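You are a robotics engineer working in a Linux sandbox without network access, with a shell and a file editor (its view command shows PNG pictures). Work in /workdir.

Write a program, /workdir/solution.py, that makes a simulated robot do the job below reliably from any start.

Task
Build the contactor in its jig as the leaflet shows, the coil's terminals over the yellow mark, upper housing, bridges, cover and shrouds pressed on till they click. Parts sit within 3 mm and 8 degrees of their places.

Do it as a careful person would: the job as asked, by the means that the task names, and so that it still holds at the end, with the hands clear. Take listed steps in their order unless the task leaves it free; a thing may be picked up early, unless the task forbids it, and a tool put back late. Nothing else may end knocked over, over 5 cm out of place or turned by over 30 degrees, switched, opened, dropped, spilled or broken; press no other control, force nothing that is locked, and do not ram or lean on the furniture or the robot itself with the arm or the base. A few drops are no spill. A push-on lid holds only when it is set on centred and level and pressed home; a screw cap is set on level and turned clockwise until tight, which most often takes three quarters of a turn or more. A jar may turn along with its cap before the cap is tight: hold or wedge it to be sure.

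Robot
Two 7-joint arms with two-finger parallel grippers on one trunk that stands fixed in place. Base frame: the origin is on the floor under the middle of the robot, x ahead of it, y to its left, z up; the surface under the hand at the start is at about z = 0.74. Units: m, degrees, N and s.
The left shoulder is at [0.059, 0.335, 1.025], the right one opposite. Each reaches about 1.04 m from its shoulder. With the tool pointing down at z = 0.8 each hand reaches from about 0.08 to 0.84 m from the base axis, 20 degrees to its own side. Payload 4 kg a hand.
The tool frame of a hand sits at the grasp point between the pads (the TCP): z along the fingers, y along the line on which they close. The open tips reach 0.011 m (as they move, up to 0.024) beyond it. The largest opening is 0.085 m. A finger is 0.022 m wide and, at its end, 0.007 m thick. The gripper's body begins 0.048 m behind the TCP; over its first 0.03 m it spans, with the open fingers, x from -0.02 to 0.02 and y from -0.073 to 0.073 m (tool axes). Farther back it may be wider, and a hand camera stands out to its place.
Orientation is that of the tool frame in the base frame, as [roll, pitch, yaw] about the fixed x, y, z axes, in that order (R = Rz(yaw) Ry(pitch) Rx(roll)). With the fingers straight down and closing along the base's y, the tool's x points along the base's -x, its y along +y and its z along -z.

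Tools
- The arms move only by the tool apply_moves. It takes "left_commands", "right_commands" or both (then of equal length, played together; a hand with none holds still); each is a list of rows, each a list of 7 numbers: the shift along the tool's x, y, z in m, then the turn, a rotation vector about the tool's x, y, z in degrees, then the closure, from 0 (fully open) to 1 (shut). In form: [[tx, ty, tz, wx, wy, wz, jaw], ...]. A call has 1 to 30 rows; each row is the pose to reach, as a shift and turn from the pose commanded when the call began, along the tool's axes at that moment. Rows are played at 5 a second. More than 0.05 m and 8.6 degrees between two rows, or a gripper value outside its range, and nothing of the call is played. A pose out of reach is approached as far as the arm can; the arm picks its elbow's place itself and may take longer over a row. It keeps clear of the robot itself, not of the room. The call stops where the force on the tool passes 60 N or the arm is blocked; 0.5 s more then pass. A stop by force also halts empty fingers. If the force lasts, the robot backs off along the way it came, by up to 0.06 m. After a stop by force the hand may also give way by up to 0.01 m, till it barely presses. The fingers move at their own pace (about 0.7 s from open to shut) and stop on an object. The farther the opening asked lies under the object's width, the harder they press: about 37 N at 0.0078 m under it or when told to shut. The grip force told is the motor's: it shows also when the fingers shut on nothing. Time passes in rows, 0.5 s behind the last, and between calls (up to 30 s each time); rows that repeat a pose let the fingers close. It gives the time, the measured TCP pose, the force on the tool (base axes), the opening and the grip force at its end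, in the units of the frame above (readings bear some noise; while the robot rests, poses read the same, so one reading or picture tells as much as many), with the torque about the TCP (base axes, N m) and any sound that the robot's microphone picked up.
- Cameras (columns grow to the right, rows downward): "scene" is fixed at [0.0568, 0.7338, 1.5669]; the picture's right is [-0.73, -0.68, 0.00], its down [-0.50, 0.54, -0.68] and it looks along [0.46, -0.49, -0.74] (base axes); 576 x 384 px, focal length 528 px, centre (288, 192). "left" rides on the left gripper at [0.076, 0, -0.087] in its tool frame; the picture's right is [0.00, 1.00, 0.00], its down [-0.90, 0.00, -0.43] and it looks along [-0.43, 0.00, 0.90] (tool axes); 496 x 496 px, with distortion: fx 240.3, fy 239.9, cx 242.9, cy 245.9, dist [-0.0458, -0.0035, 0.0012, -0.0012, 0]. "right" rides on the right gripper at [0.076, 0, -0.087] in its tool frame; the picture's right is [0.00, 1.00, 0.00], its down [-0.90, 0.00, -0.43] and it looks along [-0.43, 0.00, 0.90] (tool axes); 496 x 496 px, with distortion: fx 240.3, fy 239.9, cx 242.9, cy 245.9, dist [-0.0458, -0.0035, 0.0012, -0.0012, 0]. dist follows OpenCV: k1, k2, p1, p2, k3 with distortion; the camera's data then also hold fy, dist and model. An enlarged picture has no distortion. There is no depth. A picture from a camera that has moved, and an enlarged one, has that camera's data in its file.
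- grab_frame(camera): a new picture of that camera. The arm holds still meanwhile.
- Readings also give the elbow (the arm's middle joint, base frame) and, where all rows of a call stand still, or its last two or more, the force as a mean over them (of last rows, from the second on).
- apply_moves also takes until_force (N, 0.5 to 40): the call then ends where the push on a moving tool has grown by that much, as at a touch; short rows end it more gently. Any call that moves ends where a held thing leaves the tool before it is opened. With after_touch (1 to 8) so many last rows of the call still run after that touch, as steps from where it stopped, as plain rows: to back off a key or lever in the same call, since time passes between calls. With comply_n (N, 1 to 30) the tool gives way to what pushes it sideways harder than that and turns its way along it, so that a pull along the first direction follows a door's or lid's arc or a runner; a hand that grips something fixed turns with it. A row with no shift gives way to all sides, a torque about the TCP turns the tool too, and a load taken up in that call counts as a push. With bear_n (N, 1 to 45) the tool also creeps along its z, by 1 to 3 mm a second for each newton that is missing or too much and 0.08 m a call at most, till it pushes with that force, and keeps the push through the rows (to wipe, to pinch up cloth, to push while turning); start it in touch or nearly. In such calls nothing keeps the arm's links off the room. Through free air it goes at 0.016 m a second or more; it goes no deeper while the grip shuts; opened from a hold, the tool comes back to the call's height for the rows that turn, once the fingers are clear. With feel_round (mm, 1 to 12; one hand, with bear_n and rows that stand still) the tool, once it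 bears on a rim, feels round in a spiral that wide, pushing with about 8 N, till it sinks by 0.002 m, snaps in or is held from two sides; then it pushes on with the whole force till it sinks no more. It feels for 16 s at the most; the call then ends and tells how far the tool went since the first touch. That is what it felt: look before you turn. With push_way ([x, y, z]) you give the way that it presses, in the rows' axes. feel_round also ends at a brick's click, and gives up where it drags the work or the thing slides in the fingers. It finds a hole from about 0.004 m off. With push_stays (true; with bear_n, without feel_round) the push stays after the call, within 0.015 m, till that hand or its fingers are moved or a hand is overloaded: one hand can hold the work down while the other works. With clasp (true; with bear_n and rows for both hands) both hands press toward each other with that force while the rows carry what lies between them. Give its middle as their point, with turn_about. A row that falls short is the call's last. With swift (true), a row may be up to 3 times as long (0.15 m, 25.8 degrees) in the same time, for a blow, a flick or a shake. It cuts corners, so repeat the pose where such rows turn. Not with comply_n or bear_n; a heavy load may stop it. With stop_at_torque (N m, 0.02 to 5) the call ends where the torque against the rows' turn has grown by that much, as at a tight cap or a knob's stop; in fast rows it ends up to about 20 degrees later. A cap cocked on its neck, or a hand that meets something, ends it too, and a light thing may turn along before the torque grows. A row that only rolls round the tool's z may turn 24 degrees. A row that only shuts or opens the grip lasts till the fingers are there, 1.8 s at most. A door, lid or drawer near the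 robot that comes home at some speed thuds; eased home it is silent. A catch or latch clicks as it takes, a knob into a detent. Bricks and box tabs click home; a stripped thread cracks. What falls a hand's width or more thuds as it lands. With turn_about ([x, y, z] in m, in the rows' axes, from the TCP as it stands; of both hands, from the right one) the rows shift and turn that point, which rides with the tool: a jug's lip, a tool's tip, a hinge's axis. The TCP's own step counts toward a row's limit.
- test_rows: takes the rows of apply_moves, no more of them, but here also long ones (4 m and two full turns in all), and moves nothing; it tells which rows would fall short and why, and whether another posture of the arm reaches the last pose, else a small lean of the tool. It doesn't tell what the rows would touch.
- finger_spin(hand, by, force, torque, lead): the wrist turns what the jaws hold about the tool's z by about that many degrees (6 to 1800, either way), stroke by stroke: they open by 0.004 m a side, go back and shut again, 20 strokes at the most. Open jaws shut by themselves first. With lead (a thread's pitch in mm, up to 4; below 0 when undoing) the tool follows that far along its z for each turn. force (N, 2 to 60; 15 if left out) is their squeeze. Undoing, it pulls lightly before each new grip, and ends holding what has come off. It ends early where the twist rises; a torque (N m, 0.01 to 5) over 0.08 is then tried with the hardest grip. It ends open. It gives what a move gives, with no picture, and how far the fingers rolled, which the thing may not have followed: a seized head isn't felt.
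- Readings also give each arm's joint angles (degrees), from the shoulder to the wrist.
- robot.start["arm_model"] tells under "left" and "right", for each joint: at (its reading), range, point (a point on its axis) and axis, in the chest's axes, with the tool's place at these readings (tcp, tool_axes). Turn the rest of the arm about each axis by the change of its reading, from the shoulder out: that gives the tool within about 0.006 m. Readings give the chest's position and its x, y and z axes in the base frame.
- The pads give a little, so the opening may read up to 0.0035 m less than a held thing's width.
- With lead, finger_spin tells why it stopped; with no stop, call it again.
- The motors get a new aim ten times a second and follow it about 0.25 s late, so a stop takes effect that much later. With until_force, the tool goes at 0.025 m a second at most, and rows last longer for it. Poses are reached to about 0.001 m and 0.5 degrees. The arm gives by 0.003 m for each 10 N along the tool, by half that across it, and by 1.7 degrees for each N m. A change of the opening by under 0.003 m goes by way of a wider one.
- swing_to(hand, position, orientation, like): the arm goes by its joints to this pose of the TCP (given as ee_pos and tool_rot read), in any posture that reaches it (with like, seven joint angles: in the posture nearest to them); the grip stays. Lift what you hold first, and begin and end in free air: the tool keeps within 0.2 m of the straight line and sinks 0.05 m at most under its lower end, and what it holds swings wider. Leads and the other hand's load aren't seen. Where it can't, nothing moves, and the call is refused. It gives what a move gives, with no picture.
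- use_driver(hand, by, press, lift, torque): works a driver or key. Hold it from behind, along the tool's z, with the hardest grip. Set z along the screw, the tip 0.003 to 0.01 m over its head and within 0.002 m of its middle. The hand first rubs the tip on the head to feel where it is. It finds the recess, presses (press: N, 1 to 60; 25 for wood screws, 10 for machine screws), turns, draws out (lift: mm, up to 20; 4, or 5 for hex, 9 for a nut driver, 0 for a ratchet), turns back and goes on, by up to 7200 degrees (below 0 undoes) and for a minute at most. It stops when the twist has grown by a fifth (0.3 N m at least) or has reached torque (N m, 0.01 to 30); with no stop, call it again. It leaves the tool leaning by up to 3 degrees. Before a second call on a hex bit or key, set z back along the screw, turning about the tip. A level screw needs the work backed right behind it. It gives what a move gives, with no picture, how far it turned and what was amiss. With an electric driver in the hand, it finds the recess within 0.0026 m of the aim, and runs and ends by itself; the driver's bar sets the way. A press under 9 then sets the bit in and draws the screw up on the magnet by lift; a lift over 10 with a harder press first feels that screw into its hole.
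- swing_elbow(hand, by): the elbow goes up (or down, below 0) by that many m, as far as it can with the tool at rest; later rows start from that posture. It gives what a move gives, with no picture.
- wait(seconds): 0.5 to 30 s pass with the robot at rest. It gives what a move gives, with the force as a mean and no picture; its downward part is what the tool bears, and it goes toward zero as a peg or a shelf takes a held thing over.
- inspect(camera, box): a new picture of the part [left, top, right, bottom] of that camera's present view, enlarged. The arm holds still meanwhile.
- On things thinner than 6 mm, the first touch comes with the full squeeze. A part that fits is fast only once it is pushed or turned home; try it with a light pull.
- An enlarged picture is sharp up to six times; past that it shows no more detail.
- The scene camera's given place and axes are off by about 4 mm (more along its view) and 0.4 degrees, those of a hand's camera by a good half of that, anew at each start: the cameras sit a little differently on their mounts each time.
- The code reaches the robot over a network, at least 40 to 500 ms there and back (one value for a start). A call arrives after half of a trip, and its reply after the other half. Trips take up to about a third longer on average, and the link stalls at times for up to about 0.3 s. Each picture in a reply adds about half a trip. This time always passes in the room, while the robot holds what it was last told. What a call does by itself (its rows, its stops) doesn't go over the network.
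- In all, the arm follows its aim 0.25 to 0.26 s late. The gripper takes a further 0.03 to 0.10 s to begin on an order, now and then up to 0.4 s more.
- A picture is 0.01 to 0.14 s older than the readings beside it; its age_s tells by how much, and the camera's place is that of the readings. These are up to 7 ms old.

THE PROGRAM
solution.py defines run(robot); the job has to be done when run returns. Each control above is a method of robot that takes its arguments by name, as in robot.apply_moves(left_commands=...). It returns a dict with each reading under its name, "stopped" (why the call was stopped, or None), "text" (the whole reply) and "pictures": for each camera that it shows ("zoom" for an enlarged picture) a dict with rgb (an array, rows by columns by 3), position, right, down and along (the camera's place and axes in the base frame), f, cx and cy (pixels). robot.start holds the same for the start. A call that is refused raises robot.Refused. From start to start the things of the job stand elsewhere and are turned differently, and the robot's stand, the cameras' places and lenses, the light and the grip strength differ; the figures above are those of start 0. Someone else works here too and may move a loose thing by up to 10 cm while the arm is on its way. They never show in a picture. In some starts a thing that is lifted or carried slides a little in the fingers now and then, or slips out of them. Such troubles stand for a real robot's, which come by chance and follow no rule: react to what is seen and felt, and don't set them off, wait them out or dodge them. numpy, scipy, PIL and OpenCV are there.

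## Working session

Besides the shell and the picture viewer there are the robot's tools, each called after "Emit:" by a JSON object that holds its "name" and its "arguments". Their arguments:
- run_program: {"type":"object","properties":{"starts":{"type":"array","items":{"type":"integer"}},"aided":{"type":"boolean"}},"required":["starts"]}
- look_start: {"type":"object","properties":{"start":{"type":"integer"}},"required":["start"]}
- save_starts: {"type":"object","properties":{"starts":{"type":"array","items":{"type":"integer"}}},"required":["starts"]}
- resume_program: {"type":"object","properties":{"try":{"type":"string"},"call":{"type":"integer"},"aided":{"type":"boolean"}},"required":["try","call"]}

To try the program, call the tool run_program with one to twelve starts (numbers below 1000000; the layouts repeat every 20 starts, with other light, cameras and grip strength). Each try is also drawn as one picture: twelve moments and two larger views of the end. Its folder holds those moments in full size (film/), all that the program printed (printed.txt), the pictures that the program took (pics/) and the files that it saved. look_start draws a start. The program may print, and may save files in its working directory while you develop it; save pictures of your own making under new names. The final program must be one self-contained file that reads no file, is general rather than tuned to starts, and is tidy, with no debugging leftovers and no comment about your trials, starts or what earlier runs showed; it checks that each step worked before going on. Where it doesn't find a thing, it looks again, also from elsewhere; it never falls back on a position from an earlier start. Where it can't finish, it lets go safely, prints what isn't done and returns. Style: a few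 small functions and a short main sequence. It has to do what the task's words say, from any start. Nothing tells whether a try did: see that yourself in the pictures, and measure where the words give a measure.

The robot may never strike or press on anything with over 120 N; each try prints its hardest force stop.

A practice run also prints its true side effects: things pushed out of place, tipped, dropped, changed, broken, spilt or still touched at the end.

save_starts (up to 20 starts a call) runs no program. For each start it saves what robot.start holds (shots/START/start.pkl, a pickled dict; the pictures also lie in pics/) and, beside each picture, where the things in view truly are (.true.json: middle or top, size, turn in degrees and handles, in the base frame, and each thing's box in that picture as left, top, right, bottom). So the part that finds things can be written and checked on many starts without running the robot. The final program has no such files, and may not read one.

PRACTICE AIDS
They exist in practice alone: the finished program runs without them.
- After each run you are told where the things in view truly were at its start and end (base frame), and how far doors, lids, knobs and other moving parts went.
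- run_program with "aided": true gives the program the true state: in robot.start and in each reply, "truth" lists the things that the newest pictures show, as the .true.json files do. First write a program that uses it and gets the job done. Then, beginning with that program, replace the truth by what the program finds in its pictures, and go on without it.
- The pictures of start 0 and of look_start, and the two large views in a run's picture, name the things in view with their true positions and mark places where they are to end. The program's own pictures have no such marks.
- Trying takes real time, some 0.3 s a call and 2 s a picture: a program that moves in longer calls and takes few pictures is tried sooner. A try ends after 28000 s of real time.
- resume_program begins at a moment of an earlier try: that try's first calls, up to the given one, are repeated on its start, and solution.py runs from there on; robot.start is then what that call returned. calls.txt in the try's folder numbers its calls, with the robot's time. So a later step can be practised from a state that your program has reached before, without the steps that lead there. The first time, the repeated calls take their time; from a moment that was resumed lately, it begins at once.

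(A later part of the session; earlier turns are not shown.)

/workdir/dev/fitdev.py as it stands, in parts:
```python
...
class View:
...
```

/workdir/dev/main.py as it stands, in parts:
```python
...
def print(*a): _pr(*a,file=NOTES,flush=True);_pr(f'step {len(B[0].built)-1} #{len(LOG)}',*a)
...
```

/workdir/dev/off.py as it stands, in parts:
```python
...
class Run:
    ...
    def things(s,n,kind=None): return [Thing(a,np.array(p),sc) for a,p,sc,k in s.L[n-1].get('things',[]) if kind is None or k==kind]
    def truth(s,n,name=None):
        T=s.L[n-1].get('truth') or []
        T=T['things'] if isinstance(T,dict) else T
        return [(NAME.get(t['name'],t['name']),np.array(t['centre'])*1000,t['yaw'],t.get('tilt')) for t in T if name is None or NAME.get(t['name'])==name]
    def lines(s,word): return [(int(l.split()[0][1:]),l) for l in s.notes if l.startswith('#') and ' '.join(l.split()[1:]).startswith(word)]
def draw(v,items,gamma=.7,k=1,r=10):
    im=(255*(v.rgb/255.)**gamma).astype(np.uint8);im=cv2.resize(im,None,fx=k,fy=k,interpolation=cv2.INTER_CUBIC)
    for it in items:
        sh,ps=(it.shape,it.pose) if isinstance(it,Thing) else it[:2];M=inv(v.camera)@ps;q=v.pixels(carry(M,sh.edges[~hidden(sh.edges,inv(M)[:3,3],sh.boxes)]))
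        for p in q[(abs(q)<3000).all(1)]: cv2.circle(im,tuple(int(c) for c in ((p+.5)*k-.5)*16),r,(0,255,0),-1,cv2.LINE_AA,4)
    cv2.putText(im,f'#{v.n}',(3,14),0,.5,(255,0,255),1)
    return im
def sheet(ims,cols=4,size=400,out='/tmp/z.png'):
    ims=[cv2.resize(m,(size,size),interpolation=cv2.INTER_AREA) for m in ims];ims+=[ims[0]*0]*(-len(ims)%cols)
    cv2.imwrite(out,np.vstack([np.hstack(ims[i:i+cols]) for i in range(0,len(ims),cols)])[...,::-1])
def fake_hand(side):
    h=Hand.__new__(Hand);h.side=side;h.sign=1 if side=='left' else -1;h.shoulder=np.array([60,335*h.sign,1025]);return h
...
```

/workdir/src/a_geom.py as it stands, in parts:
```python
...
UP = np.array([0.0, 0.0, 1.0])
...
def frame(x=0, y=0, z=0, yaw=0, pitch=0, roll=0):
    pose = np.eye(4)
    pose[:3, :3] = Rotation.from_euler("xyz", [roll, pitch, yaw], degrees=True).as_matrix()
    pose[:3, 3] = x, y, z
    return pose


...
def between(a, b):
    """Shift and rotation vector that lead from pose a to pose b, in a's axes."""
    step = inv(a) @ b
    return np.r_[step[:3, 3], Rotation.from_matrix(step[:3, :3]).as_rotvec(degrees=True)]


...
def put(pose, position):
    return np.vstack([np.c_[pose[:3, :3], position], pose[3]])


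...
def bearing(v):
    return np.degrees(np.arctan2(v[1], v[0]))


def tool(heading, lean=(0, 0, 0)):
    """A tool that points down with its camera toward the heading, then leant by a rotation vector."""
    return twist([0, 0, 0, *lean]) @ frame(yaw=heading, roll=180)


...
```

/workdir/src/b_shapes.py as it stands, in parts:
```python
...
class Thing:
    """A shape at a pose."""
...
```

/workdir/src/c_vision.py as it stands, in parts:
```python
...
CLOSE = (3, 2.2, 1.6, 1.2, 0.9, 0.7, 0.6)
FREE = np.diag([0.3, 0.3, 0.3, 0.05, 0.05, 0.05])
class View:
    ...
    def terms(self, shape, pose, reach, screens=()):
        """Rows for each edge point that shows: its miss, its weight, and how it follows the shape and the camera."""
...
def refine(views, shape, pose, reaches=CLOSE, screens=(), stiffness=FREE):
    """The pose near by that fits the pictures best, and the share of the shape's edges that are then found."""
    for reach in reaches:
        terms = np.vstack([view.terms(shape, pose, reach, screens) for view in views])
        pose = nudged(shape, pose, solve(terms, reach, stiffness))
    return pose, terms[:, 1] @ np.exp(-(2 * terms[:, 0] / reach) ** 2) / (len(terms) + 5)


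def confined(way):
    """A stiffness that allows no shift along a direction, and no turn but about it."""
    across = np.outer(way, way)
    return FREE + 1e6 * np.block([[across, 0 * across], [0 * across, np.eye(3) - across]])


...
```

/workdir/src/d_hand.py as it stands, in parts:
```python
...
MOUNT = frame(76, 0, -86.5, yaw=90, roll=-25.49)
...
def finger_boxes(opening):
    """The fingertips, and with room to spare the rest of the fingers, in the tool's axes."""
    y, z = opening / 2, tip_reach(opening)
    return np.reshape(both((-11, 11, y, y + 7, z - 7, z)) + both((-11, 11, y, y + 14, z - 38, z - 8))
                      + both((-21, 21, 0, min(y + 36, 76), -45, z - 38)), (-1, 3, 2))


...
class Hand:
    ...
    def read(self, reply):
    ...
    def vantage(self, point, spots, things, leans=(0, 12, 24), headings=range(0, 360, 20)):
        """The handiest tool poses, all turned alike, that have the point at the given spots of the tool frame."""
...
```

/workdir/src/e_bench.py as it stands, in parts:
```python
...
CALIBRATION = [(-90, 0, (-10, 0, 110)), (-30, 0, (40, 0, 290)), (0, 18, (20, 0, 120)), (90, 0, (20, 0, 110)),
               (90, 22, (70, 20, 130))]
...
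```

```bash
cd /workdir; grep -h "^#[0-9]* (<base" runs/0{17,18,19}_start12/notes.txt runs/01[457]_start3/notes.txt runs/01[45]_start0/notes.txt | cut -c1-140; python - <<'E'
exec(open('/workdir/dev/off.py').read())
R=Run('019_start12');first=R.lines('== 0')[0][0];jig=R.things(first+1,1)[0];print(jig,R.truth(21))
ims=[]
for n in range(21,first+1):
    v=R[n];own=refine([v],jig.shape,jig.pose,CLOSE,stiffness=confined(UP));t=v.terms(jig.shape,jig.pose,.7)
    print(n,v.hand.side,between(jig.pose,own[0]),round(own[1],2),round(t[:,1]@np.exp(-(2*t[:,0]/.7)**2)/len(t),2))
    if v.hand.side=='right': ims.append(draw(v,[jig],k=2,r=14))
sheet(ims,3,640)
E
```

```text
#30 (<base 0.64 (639.9 125.2 769.7) yaw -89.9 tilt 0.0>) ([ 0.8  2.  -0.   0.1 -0.  -0. ] [ 0.4  1.8  1.1 -0.2 -0.2  0.9]) ((armature 0.53) 
#30 (<base 0.65 (639.9 125.3 769.7) yaw -89.9 tilt 0.0>) ([ 0.8  1.9  0.1  0.1 -0.1 -0. ] [-1.   1.6  1.5 -0.2  0.3  0.3]) ((armature 0.55) 
#30 (<base 0.65 (639.9 125.1 769.7) yaw -89.8 tilt 0.0>) ([ 0.8  2.   0.1  0.2 -0.  -0. ] [ 0.1  1.8  1.5 -0.1 -0.   0.6]) ((armature 0.51) 
#30 (<base 0.62 (590.0 -74.6 769.7) yaw -90.1 tilt 0.0>) ([ 0.5  1.2  4.4  0.1 -0.1  0.1] [ 0.9  2.9 -0.5  0.2  0.  -0.2]) ((armature 0.57) 
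#30 (<base 0.62 (589.9 -74.7 769.7) yaw -90.2 tilt 0.0>) ([ 0.9  1.7  4.3  0.1 -0.2  0.2] [ 1.1  3.  -0.5  0.2 -0.1  0.1]) ((armature 0.57) 
#30 (<base 0.62 (590.0 -74.9 769.7) yaw -89.9 tilt 0.0>) ([ 1.5  1.4  4.4  0.1 -0.2 -0.1] [ 1.4  2.7 -0.5  0.2 -0.1 -0.2]) ((armature 0.56) 
#30 (<base 0.62 (589.9 124.9 769.6) yaw -89.9 tilt 0.0>) ([-0.7  2.8  1.7  0.1  0.1  0.2] [-0.4  0.9  2.7 -0.   0.1 -0. ]) ((armature 0.50) 
#30 (<base 0.63 (589.8 124.9 769.6) yaw -89.9 tilt 0.0>) ([-1.   2.5  1.6  0.   0.2  0.1] [ 0.4  0.9  2.4 -0.1 -0.1 -0.2]) ((armature 0.53) 
<base 0.65 (639.9 125.1 769.7) yaw -89.8 tilt 0.0> [('core', array([532., 503., 763.]), -124.0, 0), ('bobbin', array([439., 438., 756.]), -9.0, 0), ('spring', array([418., 121., 746.]), -109.0, 0), ('armature', array([517.,  65., 766.]), -81.0, 0), ('contact', array([486., 217., 747.]), -154.0, 0), ('contact', array([ 578., -195.,  755.]), -54.0, 0), ('contact', array([ 594., -244.,  755.]), 33.0, 0), ('contact', array([ 480., -126.,  755.]), -62.0, 0), ('contact', array([455., -70., 751.]), -14.0, 16), ('contact', array([ 741., -222.,  755.]), -65.0, 0), ('housing', array([732., 342., 768.]), -29.0, 0), ('bridge', array([686.,   3., 751.]), -98.0, 13), ('bridge', array([ 686., -189.,  755.]), 142.0, 0), ('bridge', array([ 694., -251.,  755.]), 157.0, 0), ('cover', array([606., 401., 759.]), 3.0, 0), ('shroud', array([ 519., -313.,  751.]), 16.0, 0)]
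21 right [ 0.3  -0.12 -0.    0.   -0.   -0.62] 0.63 0.55
22 right [ 0.08 -0.05 -0.   -0.   -0.   -0.51] 0.73 0.62
23 right [-0.16  0.02 -0.   -0.    0.   -0.45] 0.69 0.62
24 right [ 0.04 -0.27  0.   -0.    0.   -0.58] 0.72 0.61
25 right [ 0.16  0.05 -0.   -0.    0.   -0.55] 0.67 0.59
26 left [ 0.01 -0.08 -0.   -0.   -0.   -0.06] 0.83 0.79
27 left [-0.02  0.07 -0.    0.   -0.    0.04] 0.75 0.74
28 left [-0.07  0.1  -0.    0.    0.    0.04] 0.76 0.73
29 left [ 0.19 -0.17 -0.    0.    0.   -0.03] 0.69 0.62
30 left [-0.06  0.08 -0.   -0.   -0.   -0.04] 0.76 0.72
```

View /tmp/z.png

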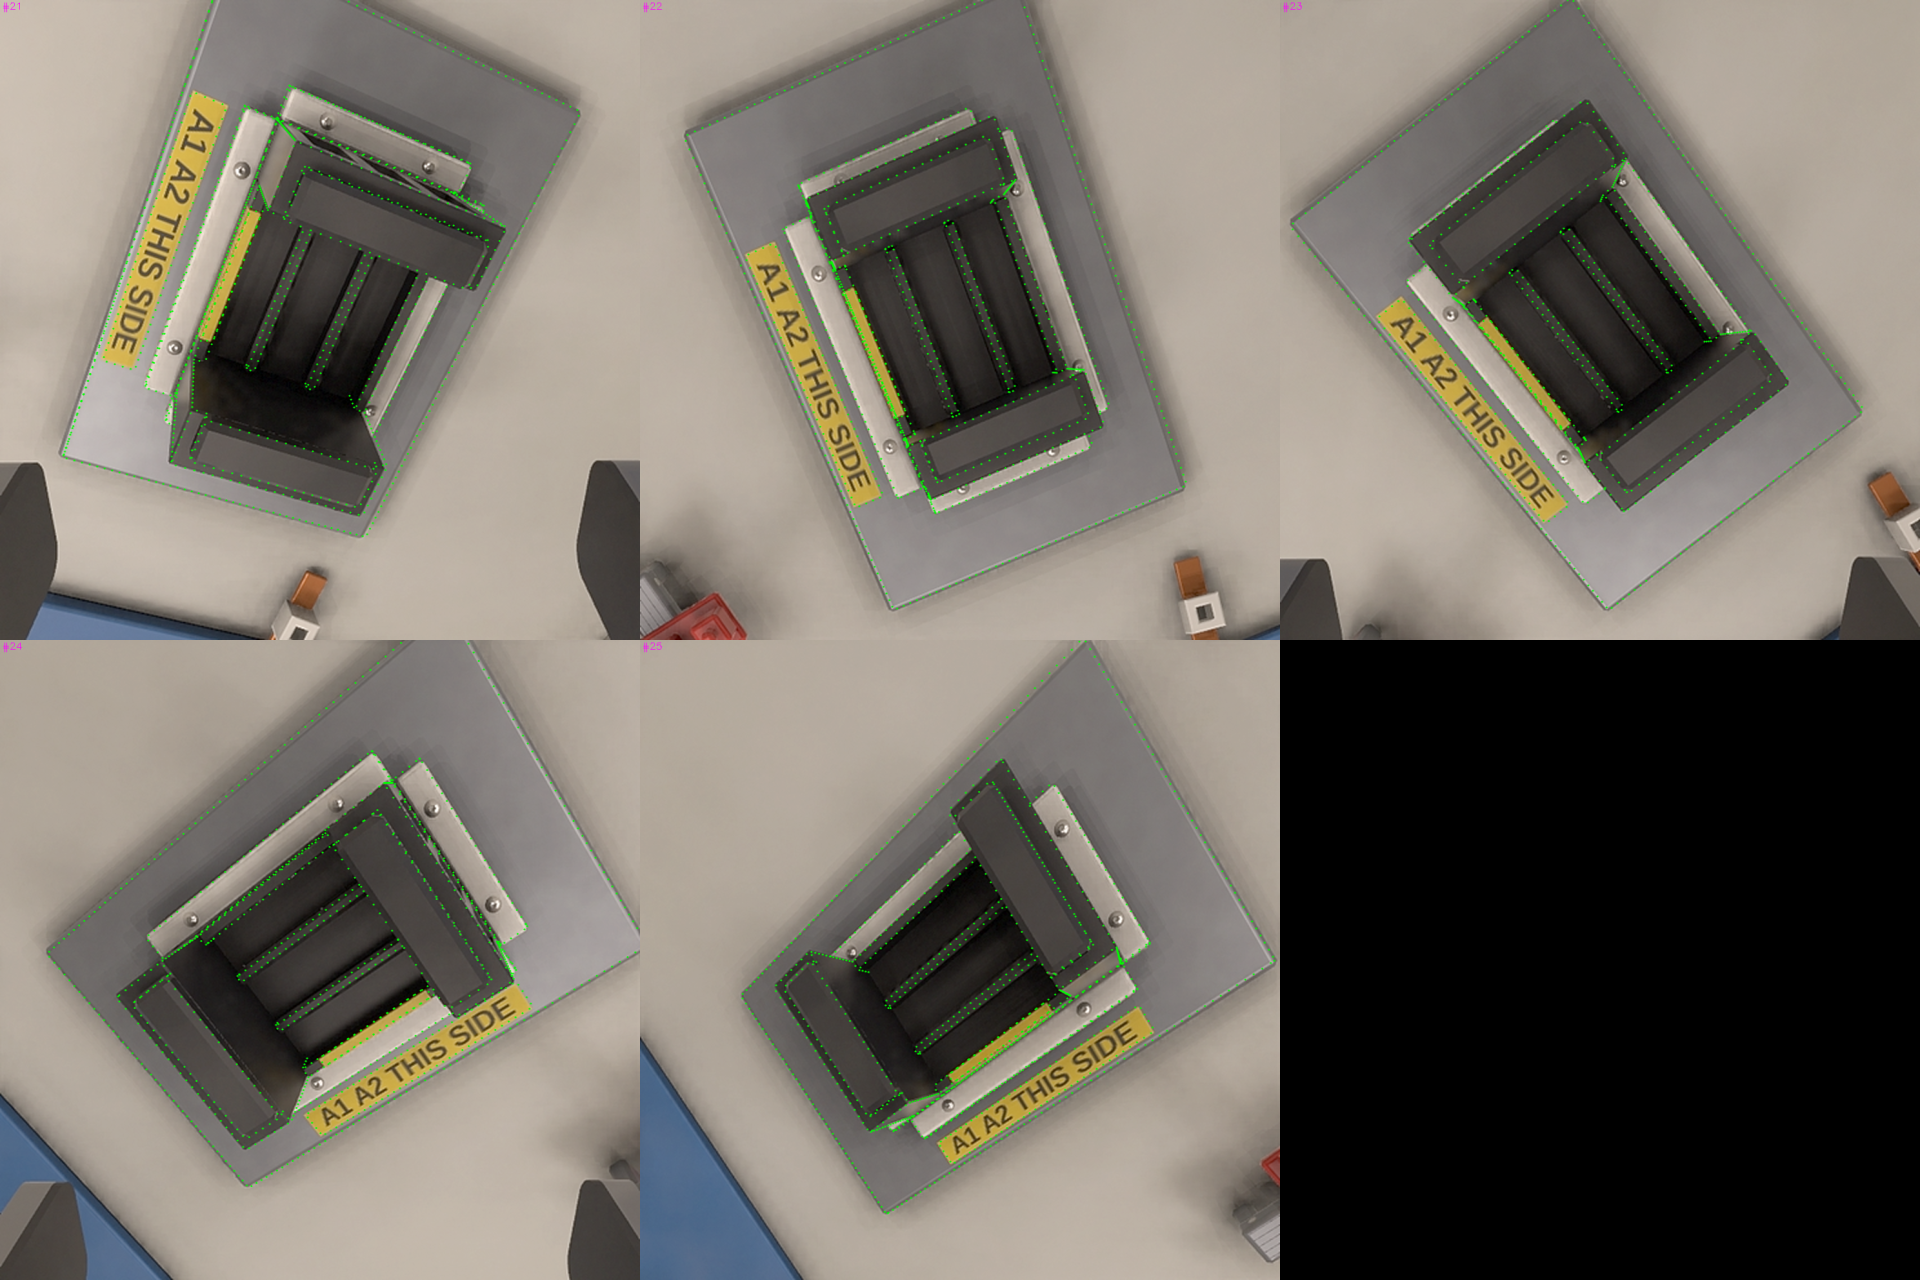

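```bash
cd /workdir; cat > /tmp/obs.py <<'E'
exec(open('/workdir/dev/off.py').read())
R=Run('019_start12');things=R.things(31,0)
def obs(CAL,jx,jy,side):
    jig=Thing('base',frame(jx,jy,750,-90));h=fake_hand(side);h.mount=MOUNT;h.pose=put(tool(0),(400,0,1000));h.joints=[0]*7;h.white=np.array([200,200,200.])
    H=block_diag(confined(UP),FREE);ahead=bearing(jig.middle-h.shoulder);n=0
    for turn,lean,spot in CAL:
        for pose in h.vantage(jig.middle,[spot],things+[jig],(lean,lean+8,lean+16),ahead+turn*h.sign+np.array([-15,0,15])):
            h.pose=pose;v=View(h,dict(rgb=np.zeros((496,496,3),np.uint8),f=240,cx=248,cy=248));t=v.terms(jig.shape,jig.pose,1,[(finger_boxes(85),pose)])
            J=t[:,2:];H=H+J.T@J*(20/len(J))/.3**2;n+=1
    return n,np.sqrt(np.diag(inv(H)))[5:]
NEW=[(-90,0,(10,85,120)),(-90,0,(10,-85,120)),(-30,0,(40,0,290)),(0,18,(-10,0,110)),(0,0,(110,0,110)),(90,0,(10,85,120)),(90,0,(10,-85,120)),(90,22,(70,20,130))]
for j in ((640,125),(490,-25),(590,-75),(640,25)):
  for side in ('right','left'): print(j,side,obs(CALIBRATION,*j,side),obs(NEW,*j,side))
E
python /tmp/obs.py
```

```text
(640, 125) right (5, array([0.13, 0.24, 0.19, 0.18, 0.05, 0.08, 0.1 ])) (8, array([0.06, 0.14, 0.16, 0.1 , 0.04, 0.03, 0.03]))
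(640, 125) left (5, array([0.14, 0.27, 0.19, 0.17, 0.04, 0.09, 0.11])) (8, array([0.06, 0.15, 0.16, 0.1 , 0.04, 0.03, 0.03]))
(490, -25) right (5, array([0.14, 0.26, 0.19, 0.17, 0.04, 0.08, 0.1 ])) (8, array([0.06, 0.14, 0.16, 0.11, 0.04, 0.03, 0.03]))
(490, -25) left (5, array([0.19, 0.34, 0.2 , 0.17, 0.04, 0.11, 0.14])) (8, array([0.06, 0.14, 0.16, 0.1 , 0.04, 0.03, 0.03]))
(590, -75) right (5, array([0.12, 0.24, 0.19, 0.17, 0.04, 0.08, 0.09])) (8, array([0.06, 0.14, 0.16, 0.1 , 0.04, 0.03, 0.03]))
(590, -75) left (5, array([0.16, 0.27, 0.19, 0.17, 0.04, 0.09, 0.12])) (8, array([0.06, 0.14, 0.16, 0.1 , 0.04, 0.03, 0.03]))
(640, 25) right (5, array([0.13, 0.24, 0.2 , 0.17, 0.05, 0.07, 0.09])) (8, array([0.06, 0.14, 0.17, 0.1 , 0.04, 0.03, 0.03]))
(640, 25) left (5, array([0.15, 0.27, 0.18, 0.17, 0.04, 0.09, 0.12])) (8, array([0.06, 0.15, 0.16, 0.1 , 0.04, 0.03, 0.03]))
```

```bash
cd /workdir; ls; wc -l src/*; cat mk.sh; cat dev/main.py
```

```text
all.txt
callof.py
dev
lst.py
mk.sh
notes.txt
pics
runs
shots
solution.py
src
src_v1
src_v2
start0
  125 src/a_geom.py
  178 src/b_shapes.py
  251 src/c_vision.py
  204 src/d_hand.py
  166 src/e_bench.py
  129 src/f_plan.py
  310 src/g_job.py
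 1363 total
#!/bin/bash
# mk.sh [final]
cd /workdir
if [ "$1" = final ]; then cat src/[a-g]_*.py | grep -v '^ *note(\|^ *LOG\[' > solution.py; else cat src/[a-g]_*.py dev/main.py > solution.py; fi
python -c "import solution"


import json,time,os
np.set_printoptions(precision=1,suppress=True,linewidth=200)
LOG=[];CLOCK=[0];TRUTH=[None];_vi=View.__init__
def _v(s,hand,pic):
    _vi(s,hand,pic);LOG.append(dict(side=hand.side,tool=hand.pose.tolist(),mount=hand.mount.tolist(),width=hand.width,white=hand.white.tolist(),truth=TRUTH[0],things=[(t.name,t.pose.tolist(),float(t.score),k) for k,L in enumerate((B[0].furniture,B[0].built,B[0].loose)) for t in L]))
View.__init__=_v
Thing.__repr__=lambda t:f"<{t.name} {t.score:.2f} ({t.middle[0]:.1f} {t.middle[1]:.1f} {t.middle[2]:.1f}) yaw {bearing(t.pose[:3,0]):.1f} tilt {t.tilt:.1f}>"
def _f(x):
    if isinstance(x,(float,np.floating)): return f'{x:.2f}'
    if isinstance(x,(tuple,list)): return '('+' '.join(map(_f,x))+')'
    return str(x).replace('\n',' ')
NOTES=None
def note(*a): _pr(f'#{len(LOG)}',*map(_f,a),flush=True,file=NOTES)
_pr=print;B=[None]
def print(*a): _pr(*a,file=NOTES,flush=True);_pr(f'step {len(B[0].built)-1} #{len(LOG)}',*a)
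_rd=Hand.read;_bi=Bench.__init__;_run=run
def _read(s,r):
    CLOCK[0]=r.get('clock')
    if r.get('heard') or (r.get('stopped') and 'as was asked' not in r['stopped']): note('!',CLOCK[0],r.get('heard'),(r.get('stopped') or '')[:90])
    return _rd(s,r)
Hand.read=_read
def _init(s,r): B[0]=s;_bi(s,r)
Bench.__init__=_init
def run(robot):
    global NOTES
    NOTES=open('notes.txt','w');_in=robot.inspect;t0=time.time()
    def ins(**k):
        r=_in(**k);TRUTH[0]=r.get('truth')
        if r.get('heard'): note('! inspect',r['heard'])
        return r
    robot.inspect=ins
    try: _run(robot)
    finally:
        note('real',time.time()-t0,'cpu',time.process_time());json.dump(dict(log=LOG),open('log.json','w'))
_tv=Hand.travel
def _travel(s,goal,*a):
    try: _tv(s,goal,*a)
    except Trouble:
        note('FELL SHORT',between(s.pose,goal),np.array(s.joints),s.posture(goal),goal[:3,3],LAST[0]);raise
Hand.travel=_travel
LAST=[None];_pl=Hand.play
def _play(s,poses,*a,**o):
    r=_pl(s,poses,*a,**o);LAST[0]=r['text'][:400];return r
Hand.play=_play
```

```bash
cd /workdir; cat src/a_geom.py src/b_shapes.py
```

```text
"""Build the contactor CK-25 in its jig, in the leaflet's order.

Every part is a model made of boxes, whose edges and colours are matched to the hand cameras' pictures.
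Lengths are in mm and angles in degrees; a pose is a 4x4 matrix, in the base frame unless it says otherwise.
"""
from functools import cache, cached_property
from itertools import product

import cv2
import numpy as np
from numpy.linalg import inv, norm
from scipy.linalg import block_diag
from scipy.ndimage import maximum_filter1d
from scipy.spatial import ConvexHull
from scipy.spatial.transform import Rotation

TABLE = 740.0
UP = np.array([0.0, 0.0, 1.0])


class Trouble(Exception):
    """A step that could not be done."""


# ------------------------------------------------------------------ geometry

def frame(x=0, y=0, z=0, yaw=0, pitch=0, roll=0):
    pose = np.eye(4)
    pose[:3, :3] = Rotation.from_euler("xyz", [roll, pitch, yaw], degrees=True).as_matrix()
    pose[:3, 3] = x, y, z
    return pose


def twist(v):
    """The pose with the shift v[:3] and the rotation vector v[3:]."""
    pose = np.eye(4)
    pose[:3, :3] = cv2.Rodrigues(np.radians(np.array(v[3:], float)))[0]
    pose[:3, 3] = v[:3]
    return pose


def between(a, b):
    """Shift and rotation vector that lead from pose a to pose b, in a's axes."""
    step = inv(a) @ b
    return np.r_[step[:3, 3], Rotation.from_matrix(step[:3, :3]).as_rotvec(degrees=True)]


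def stepped(a, b, step):
    """Poses that lead straight from a to b, in shifts of at most a step and small turns."""
    way = between(a, b)
    count = int(max(norm(way[:3]) / step, norm(way[3:]) / 8)) + 1
    return [a @ twist(way * k / count) for k in range(1, count + 1)]


def carry(pose, points):
    return np.asarray(points, float) @ np.swapaxes(pose[..., :3, :3], -1, -2) + pose[..., None, :3, 3]


def put(pose, position):
    return np.vstack([np.c_[pose[:3, :3], position], pose[3]])


def shifted(pose, shift):
    return put(pose, pose[:3, 3] + shift)


def unit(v):
    return v / (norm(v, axis=-1, keepdims=True) + 1e-12)


def angle(a, b):
    return np.degrees(np.arccos(np.clip(unit(a) @ unit(b), -1, 1)))


def turning(a, b):
    """Rotation vector of the least turn that takes direction a to direction b."""
    return unit(np.cross(a, b)) * angle(a, b)


def raised(up):
    """The least turn that makes a direction point up."""
    return twist([0, 0, 0, *turning(up + 1e-6, UP)])


def wrap(degrees):
    return (degrees + 180) % 360 - 180


def bearing(v):
    return np.degrees(np.arctan2(v[1], v[0]))


def tool(heading, lean=(0, 0, 0)):
    """A tool that points down with its camera toward the heading, then leant by a rotation vector."""
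    return twist([0, 0, 0, *lean]) @ frame(yaw=heading, roll=180)


def lattice(box, step):
    """Points that fill a box (x0, x1, y0, y1, z0, z1), its corners included."""
    box = np.reshape(box, (3, 2))
    axes = [np.linspace(*span, int(count) + 1) for span, count in zip(box, np.ceil(np.ptp(box, axis=1) / step))]
    return np.stack(np.meshgrid(*axes, indexing="ij"), -1).reshape(-1, 3)


def sphere(step):
    """Directions spread evenly, about step degrees apart, from straight up to straight down."""
    z = np.linspace(1, -1, int(41253 / step ** 2))
    around = 2.39996 * np.arange(len(z))
    return np.c_[np.sqrt(1 - z * z) * np.cos(around), np.sqrt(1 - z * z) * np.sin(around), z]


def depth_in(points, boxes):
    """How deep each point lies in the boxes; below zero, how far it is outside."""
    x, y, z = (np.ptp(spans, axis=1)[:, None] / 2 - abs(along - spans.mean(1)[:, None])
               for spans, along in zip(boxes.swapaxes(0, 1), np.transpose(points)))
    return np.minimum(np.minimum(x, y), z).max(0)


def hidden(points, eye, boxes):
    """Whether a box lies between each point and the eye."""
    ray = unit(eye - points)[:, None, :, None] + 1e-9
    t = (boxes + [0.05, -0.05] - points[:, None, :, None]) / ray
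    return (np.maximum(t.min(3).max(2), 0) < t.max(3).min(2)).any(1)


# ------------------------------------------------------------------ models

SIGHTS = sphere(14)
COLOURS = {  # hue, saturation and brightness, each from and to, as against the table
    "black": (-180, 180, 0, 0.45, -9, -0.6), "grey": (-180, 180, 0, 0.45, -9, -0.3),
    "steel": (-180, 180, 0, 0.4, -9, 9), "white": (-180, 180, 0, 0.3, -0.7, 9),
    "blue": (-150, -95, 0.3, 9, -9, 9), "red": (-25, 22, 0.45, 9, -9, 9), "yellow": (60, 100, 0.5, 9, -9, 9),
    "copper": (20, 66, 0.25, 9, -9, 9), "brass": (50, 100, 0.25, 9, -9, 9)}


def both(box):
    """A box and its mirror images in x and y."""
    x0, x1, y0, y1, z0, z1 = box
    return sorted({(*x, *y, z0, z1) for x in ((x0, x1), (-x1, -x0)) for y in ((y0, y1), (-y1, -y0))})


def poles(box):
    """A box at each of the three poles."""
    x0, x1, y0, y1, z0, z1 = box
    return [(x0, x1, y0 + y, y1 + y, z0, z1) for y in (-17, 0, 17)]


def spaced(low, high, step):
    return np.linspace(low, high, 2 * max(1, round((high - low) / step)) + 1)[1::2]


def box_edges(box, step):
    """Points along a box's edges, each with the edge's direction."""
    for axis in np.flatnonzero(box[:, 1] > box[:, 0]):
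        spans = [np.unique(span) for span in box]
        spans[axis] = spaced(*box[axis], step)
        yield from ((*point, *np.eye(3)[axis]) for point in product(*spans))


def ring_edges(x, y, z, radius, step):
    for a in spaced(0, 2 * np.pi, min(0.6, step / radius)):
        yield x + radius * np.cos(a), y + radius * np.sin(a), z, -np.sin(a), np.cos(a), 0


def box_faces(box, step):
    """Points just outside a box's faces, each with the axis that its face looks along."""
    for axis, side in product(range(3), range(2)):
        spans = [spaced(*span, step) for span in box]
        spans[axis] = [box[axis, side] + 0.2 * side - 0.1]
        if np.delete(np.ptp(box, axis=1), axis).all():
            yield from product(*spans, [axis])


def painted(groups):
    return [(list(COLOURS).index(colour), np.reshape(box, (3, 2)).astype(float))
            for colour, boxes in groups.items() for box in boxes]


class Shape:
    """Solid boxes and flat marks by colour, and level rings (x, y, z, radius). Its foot is at z = 0.

    It looks the same so many turns round; the hull is what a hand must keep clear of.
    """

    def __init__(self, solids, marks=None, rings=(), step=1.5, turns=2, hull=None):
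        solids, marks = painted(solids), painted(marks or {})
        self.turns = turns
        self.boxes = np.array([box for _, box in solids] or [np.zeros((3, 2))])
        self.hull = self.boxes if hull is None else np.reshape(hull, (-1, 3, 2)).astype(float)
        self.corners = np.vstack([lattice(box, 1e4) for box in self.hull])
        self.bounds = np.c_[self.corners.min(0), self.corners.max(0)]
        self.middle = self.bounds.mean(1)
        self.radius = norm(self.corners - self.middle, axis=1).max()
        edges = np.array([edge for _, box in solids + marks for edge in box_edges(box, step)])
        a, b = (np.roll(edges[:, 3:], k, 1) * 0.05 for k in (1, 2))
        filled = sum(depth_in(edges[:, :3] + d, self.boxes) > 0 for d in (a + b, a - b, b - a, -a - b))
        edges = np.array([*edges[np.isin(filled, (0, 1, 3))], *(e for r in rings for e in ring_edges(*r, step))])
        self.edges, self.along = edges[:, :3], edges[:, 3:]
        faces = np.array([(*point, colour) for colour, box in solids + marks for point in box_faces(box, 2 * step)])
        for colour, box in marks:
            faces[depth_in(faces[:, :3], box[None]) > -0.35, 4] = colour
        self.faces, (self.facing, self.paint) = faces[:, :3], faces[:, 3:].T.astype(int)

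    def height(self, ups):
        """How high the centre of mass is when the shape stands on a floor with these directions up."""
        volumes = np.ptp(self.hull, axis=2).prod(1)
        return -(unit(ups) @ (self.corners - volumes @ self.hull.mean(2) / volumes.sum()).T).min(-1)

    @cached_property
    def ups(self):
        """The directions that point up when the shape lies at rest; a ring has no upside down."""
        ups = np.unique(0.0 - ConvexHull(self.corners).equations[:, :3].round(4), axis=0)
        steady = self.height(ups[:, None] + 0.05 * sphere(50)).min(1) > self.height(ups) - 0.01
        return ups[steady & ((ups[:, 2] > -1) | (self.turns <= 2))]

    @cached_property
    def samples(self):
        """For each of the SIGHTS, some edge points and some face points of each colour that show from there."""
        def some(weights, count):
            return np.searchsorted(np.cumsum(weights), spaced(0, weights.sum(), weights.sum() / count))

        edges, faces = [], []
        for sight in SIGHTS:
            eye = self.middle + sight * (200 + 2 * self.radius)
            edges.append(some(~hidden(self.edges, eye, self.boxes) & (abs(self.along @ sight) < 0.9), 67))
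            shown = ~hidden(self.faces, eye, self.boxes) * (sight[self.facing] ** 2 + 0.001)
            faces.append(some(shown / np.sqrt(np.bincount(self.paint, shown) + 1)[self.paint], 29))
        return np.array(edges), np.array(faces)


STAND = {"steel": [(-79, 79, -54.4, 54.4, -10, 0)],
         "white": both((-44.1, 44.1, 28.5, 37.7, 0, 5.9)) + both((44.5, 53.5, -28.2, 28.2, 0, 5.9))}
LOWER = {"black": [(-43.9, 43.9, -27.8, 27.8, 0, 4)] + both((27, 43.9, -27.8, 27.8, 0, 45.6))
         + both((27, 39.6, -24, 24, 45.6, 49.3)) + both((-27, 27, 8.8, 11, 0, 8.8))
         + both((-27, 27, 24.5, 27.8, 0, 13.6))}
SHAPES = {
    "leaflet": Shape({"white": [(-210, 210, 0, 308, -3, 0)]},
                     {"white": [(x, x + 100, y, y + 89, 0.1, 0.1) for x in (-200, -100, 0, 100) for y in (10, 99, 188)],
                      "black": [(123, 178, 22, 78, 0.1, 0.1), (25, 75, 25, 75, 0.1, 0.1)]},
                     step=9, turns=1, hull=[(-210, 210, 0, 308, -130, 0)]),
    "mat": Shape({"blue": [(-120, 120, -140, 140, 0, 8)]}, {"white": [(-60, 60, -136, -125, 8.1, 8.1)]}, step=6, turns=1),
    "base": Shape({**STAND, **LOWER}, {"yellow": [(-42.1, 42.1, -52.1, -42.1, 0.1, 0.1),
                                                  (-20.2, 20.2, -27.8, -24.5, 13.7, 13.7)]}, step=2.5, turns=1),
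    "core": Shape({"grey": [(-25.8, 25.8, -6.7, 6.7, 0, 9.1), (-6.7, 6.7, -6.7, 6.7, 9, 29.5)]
                   + both((19.2, 25.8, -6.7, 6.7, 9, 29.5))}),
    "bobbin": Shape({"blue": [(-17.9, 17.9, -21, 21, 0, 3)] + both((7.7, 17.9, -7.7, 7.7, 26.8, 29.8))
                     + both((-17.9, 17.9, 7.7, 21, 26.8, 29.8)) + both((13.6, 16.9, -3.8, 3.8, 29.8, 31.9))
                     + both((-3.8, 3.8, 13.6, 16.9, 29.8, 31.9)),
                     "copper": [(-17.2, 17.2, -16.9, 16.9, 3, 26.8)],
                     "yellow": [(-13.2, 13.2, -23.1, -16.9, 19.6, 28.4)]}, turns=1),
    "spring": Shape({}, {"steel": both((8, 8.4, 8, 8.4, 11.4, 11.4))},
                    [(0, 0, z, radius) for z in (0.8, 11.2) for radius in (10.9, 12.4)], turns=12,
                    hull=[(-12.4, 12.4, -5, 5, 0, 12), (-5, 5, -12.4, 12.4, 0, 12), (-9, 9, -9, 9, 0, 12)]),
    "armature": Shape({"grey": [(-25.6, 25.6, -6.5, 6.5, 18, 26.6), (-6.5, 6.5, -6.5, 6.5, 0.3, 18.1)]
                       + both((19.6, 25.6, -6.5, 6.5, 0.3, 18.1)),
                       "red": [(-8, 8, -22.4, 22.4, 26.6, 31.6)] + poles((-4.5, 4.5, -4.8, 4.8, 31.6, 45.3))
                       + poles((-1.6, 1.6, -1.6, 1.6, 45.3, 52.3))}),
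    "housing": Shape({"grey": both((5.8, 44, -24.3, 24.3, 0, 30.6)) + both((-44, 44, 24.3, 28, 0, 30.6))
                      + both((7.3, 44, 7, 10, 30.6, 35.8)) + both((-29.5, 29.5, 24.3, 28, 30.6, 37.2))
                      + both((-22.4, 22.4, 23.8, 25.4, 37.2, 41.2)) + both((41.4, 44, 24.3, 28, 30.6, 35.9))
                      + both((8.1, 11.3, -24.3, 24.3, 30.6, 33.4)) + both((42.7, 44, -24.3, 24.3, 30.6, 33.4))},
                     {"steel": both((-31.2, 31.2, 28.1, 28.1, 6, 22.3))}, step=2.5),
    "contact": Shape({"brass": [(-6.8, 6.8, -5.9, 5.9, 0, 14.4)], "copper": [(6.8, 23.2, -4.3, 4.3, 0, 2.4)]},
                     {"black": [(-6.9, -6.9, -3.9, 3.9, 3.7, 10.6)]},
                     [(0, 0, 14.6, 2.6), (19.2, 0, 3.9, 3.1)], step=1, turns=1),
    "bridge": Shape({"white": both((2.6, 6, -2.6, 2.6, 0, 13.2)) + both((-6, 6, 2.6, 6, 0, 13.2)),
                     "copper": both((6, 19.5, -4.3, 4.3, 1.4, 3.6))}, step=1),
    "cover": Shape({"black": [(-26.3, 26.3, -27.8, 27.8, 0, 21.8)]},
                   {"red": [(-5.1, 5.1, -8.1, 8.1, 21.9, 21.9)],
                    "black": poles((18.2, 22, -5, 5, 21.9, 21.9)) + poles((-22, -18.2, -5, 5, 21.9, 21.9))}),
    "shroud": Shape({"white": [(-8, 8, -27.9, 27.9, 18.4, 22.7)] + both((-5, 5, 25, 27.3, 0, 18.4))},
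                    rings=[(0, y, 22.8, 3.3) for y in (-17, 0, 17)]),
}


class Thing:
    """A shape at a pose."""

    def __init__(self, name, pose, score=0):
        self.name, self.shape, self.pose, self.score = name, SHAPES[name], pose, score
        self.tipped, self.failures = False, 0

    @property
    def middle(self):
        return carry(self.pose, [self.shape.middle])[0]

    @property
    def column(self):
        """Points above and below the middle, whose height is unsure from afar."""
        return self.middle + np.outer([-18, -9, 0, 9, 18], UP)

    @property
    def tilt(self):
        return angle(self.pose[:3, 2], UP)

    def depth_of(self, points):
        """How deep points lie in the box round the thing."""
        return depth_in(carry(inv(self.pose), points), self.shape.bounds[None])

    def hull_depth_of(self, points):
        return depth_in(carry(inv(self.pose), points), self.shape.hull)
```

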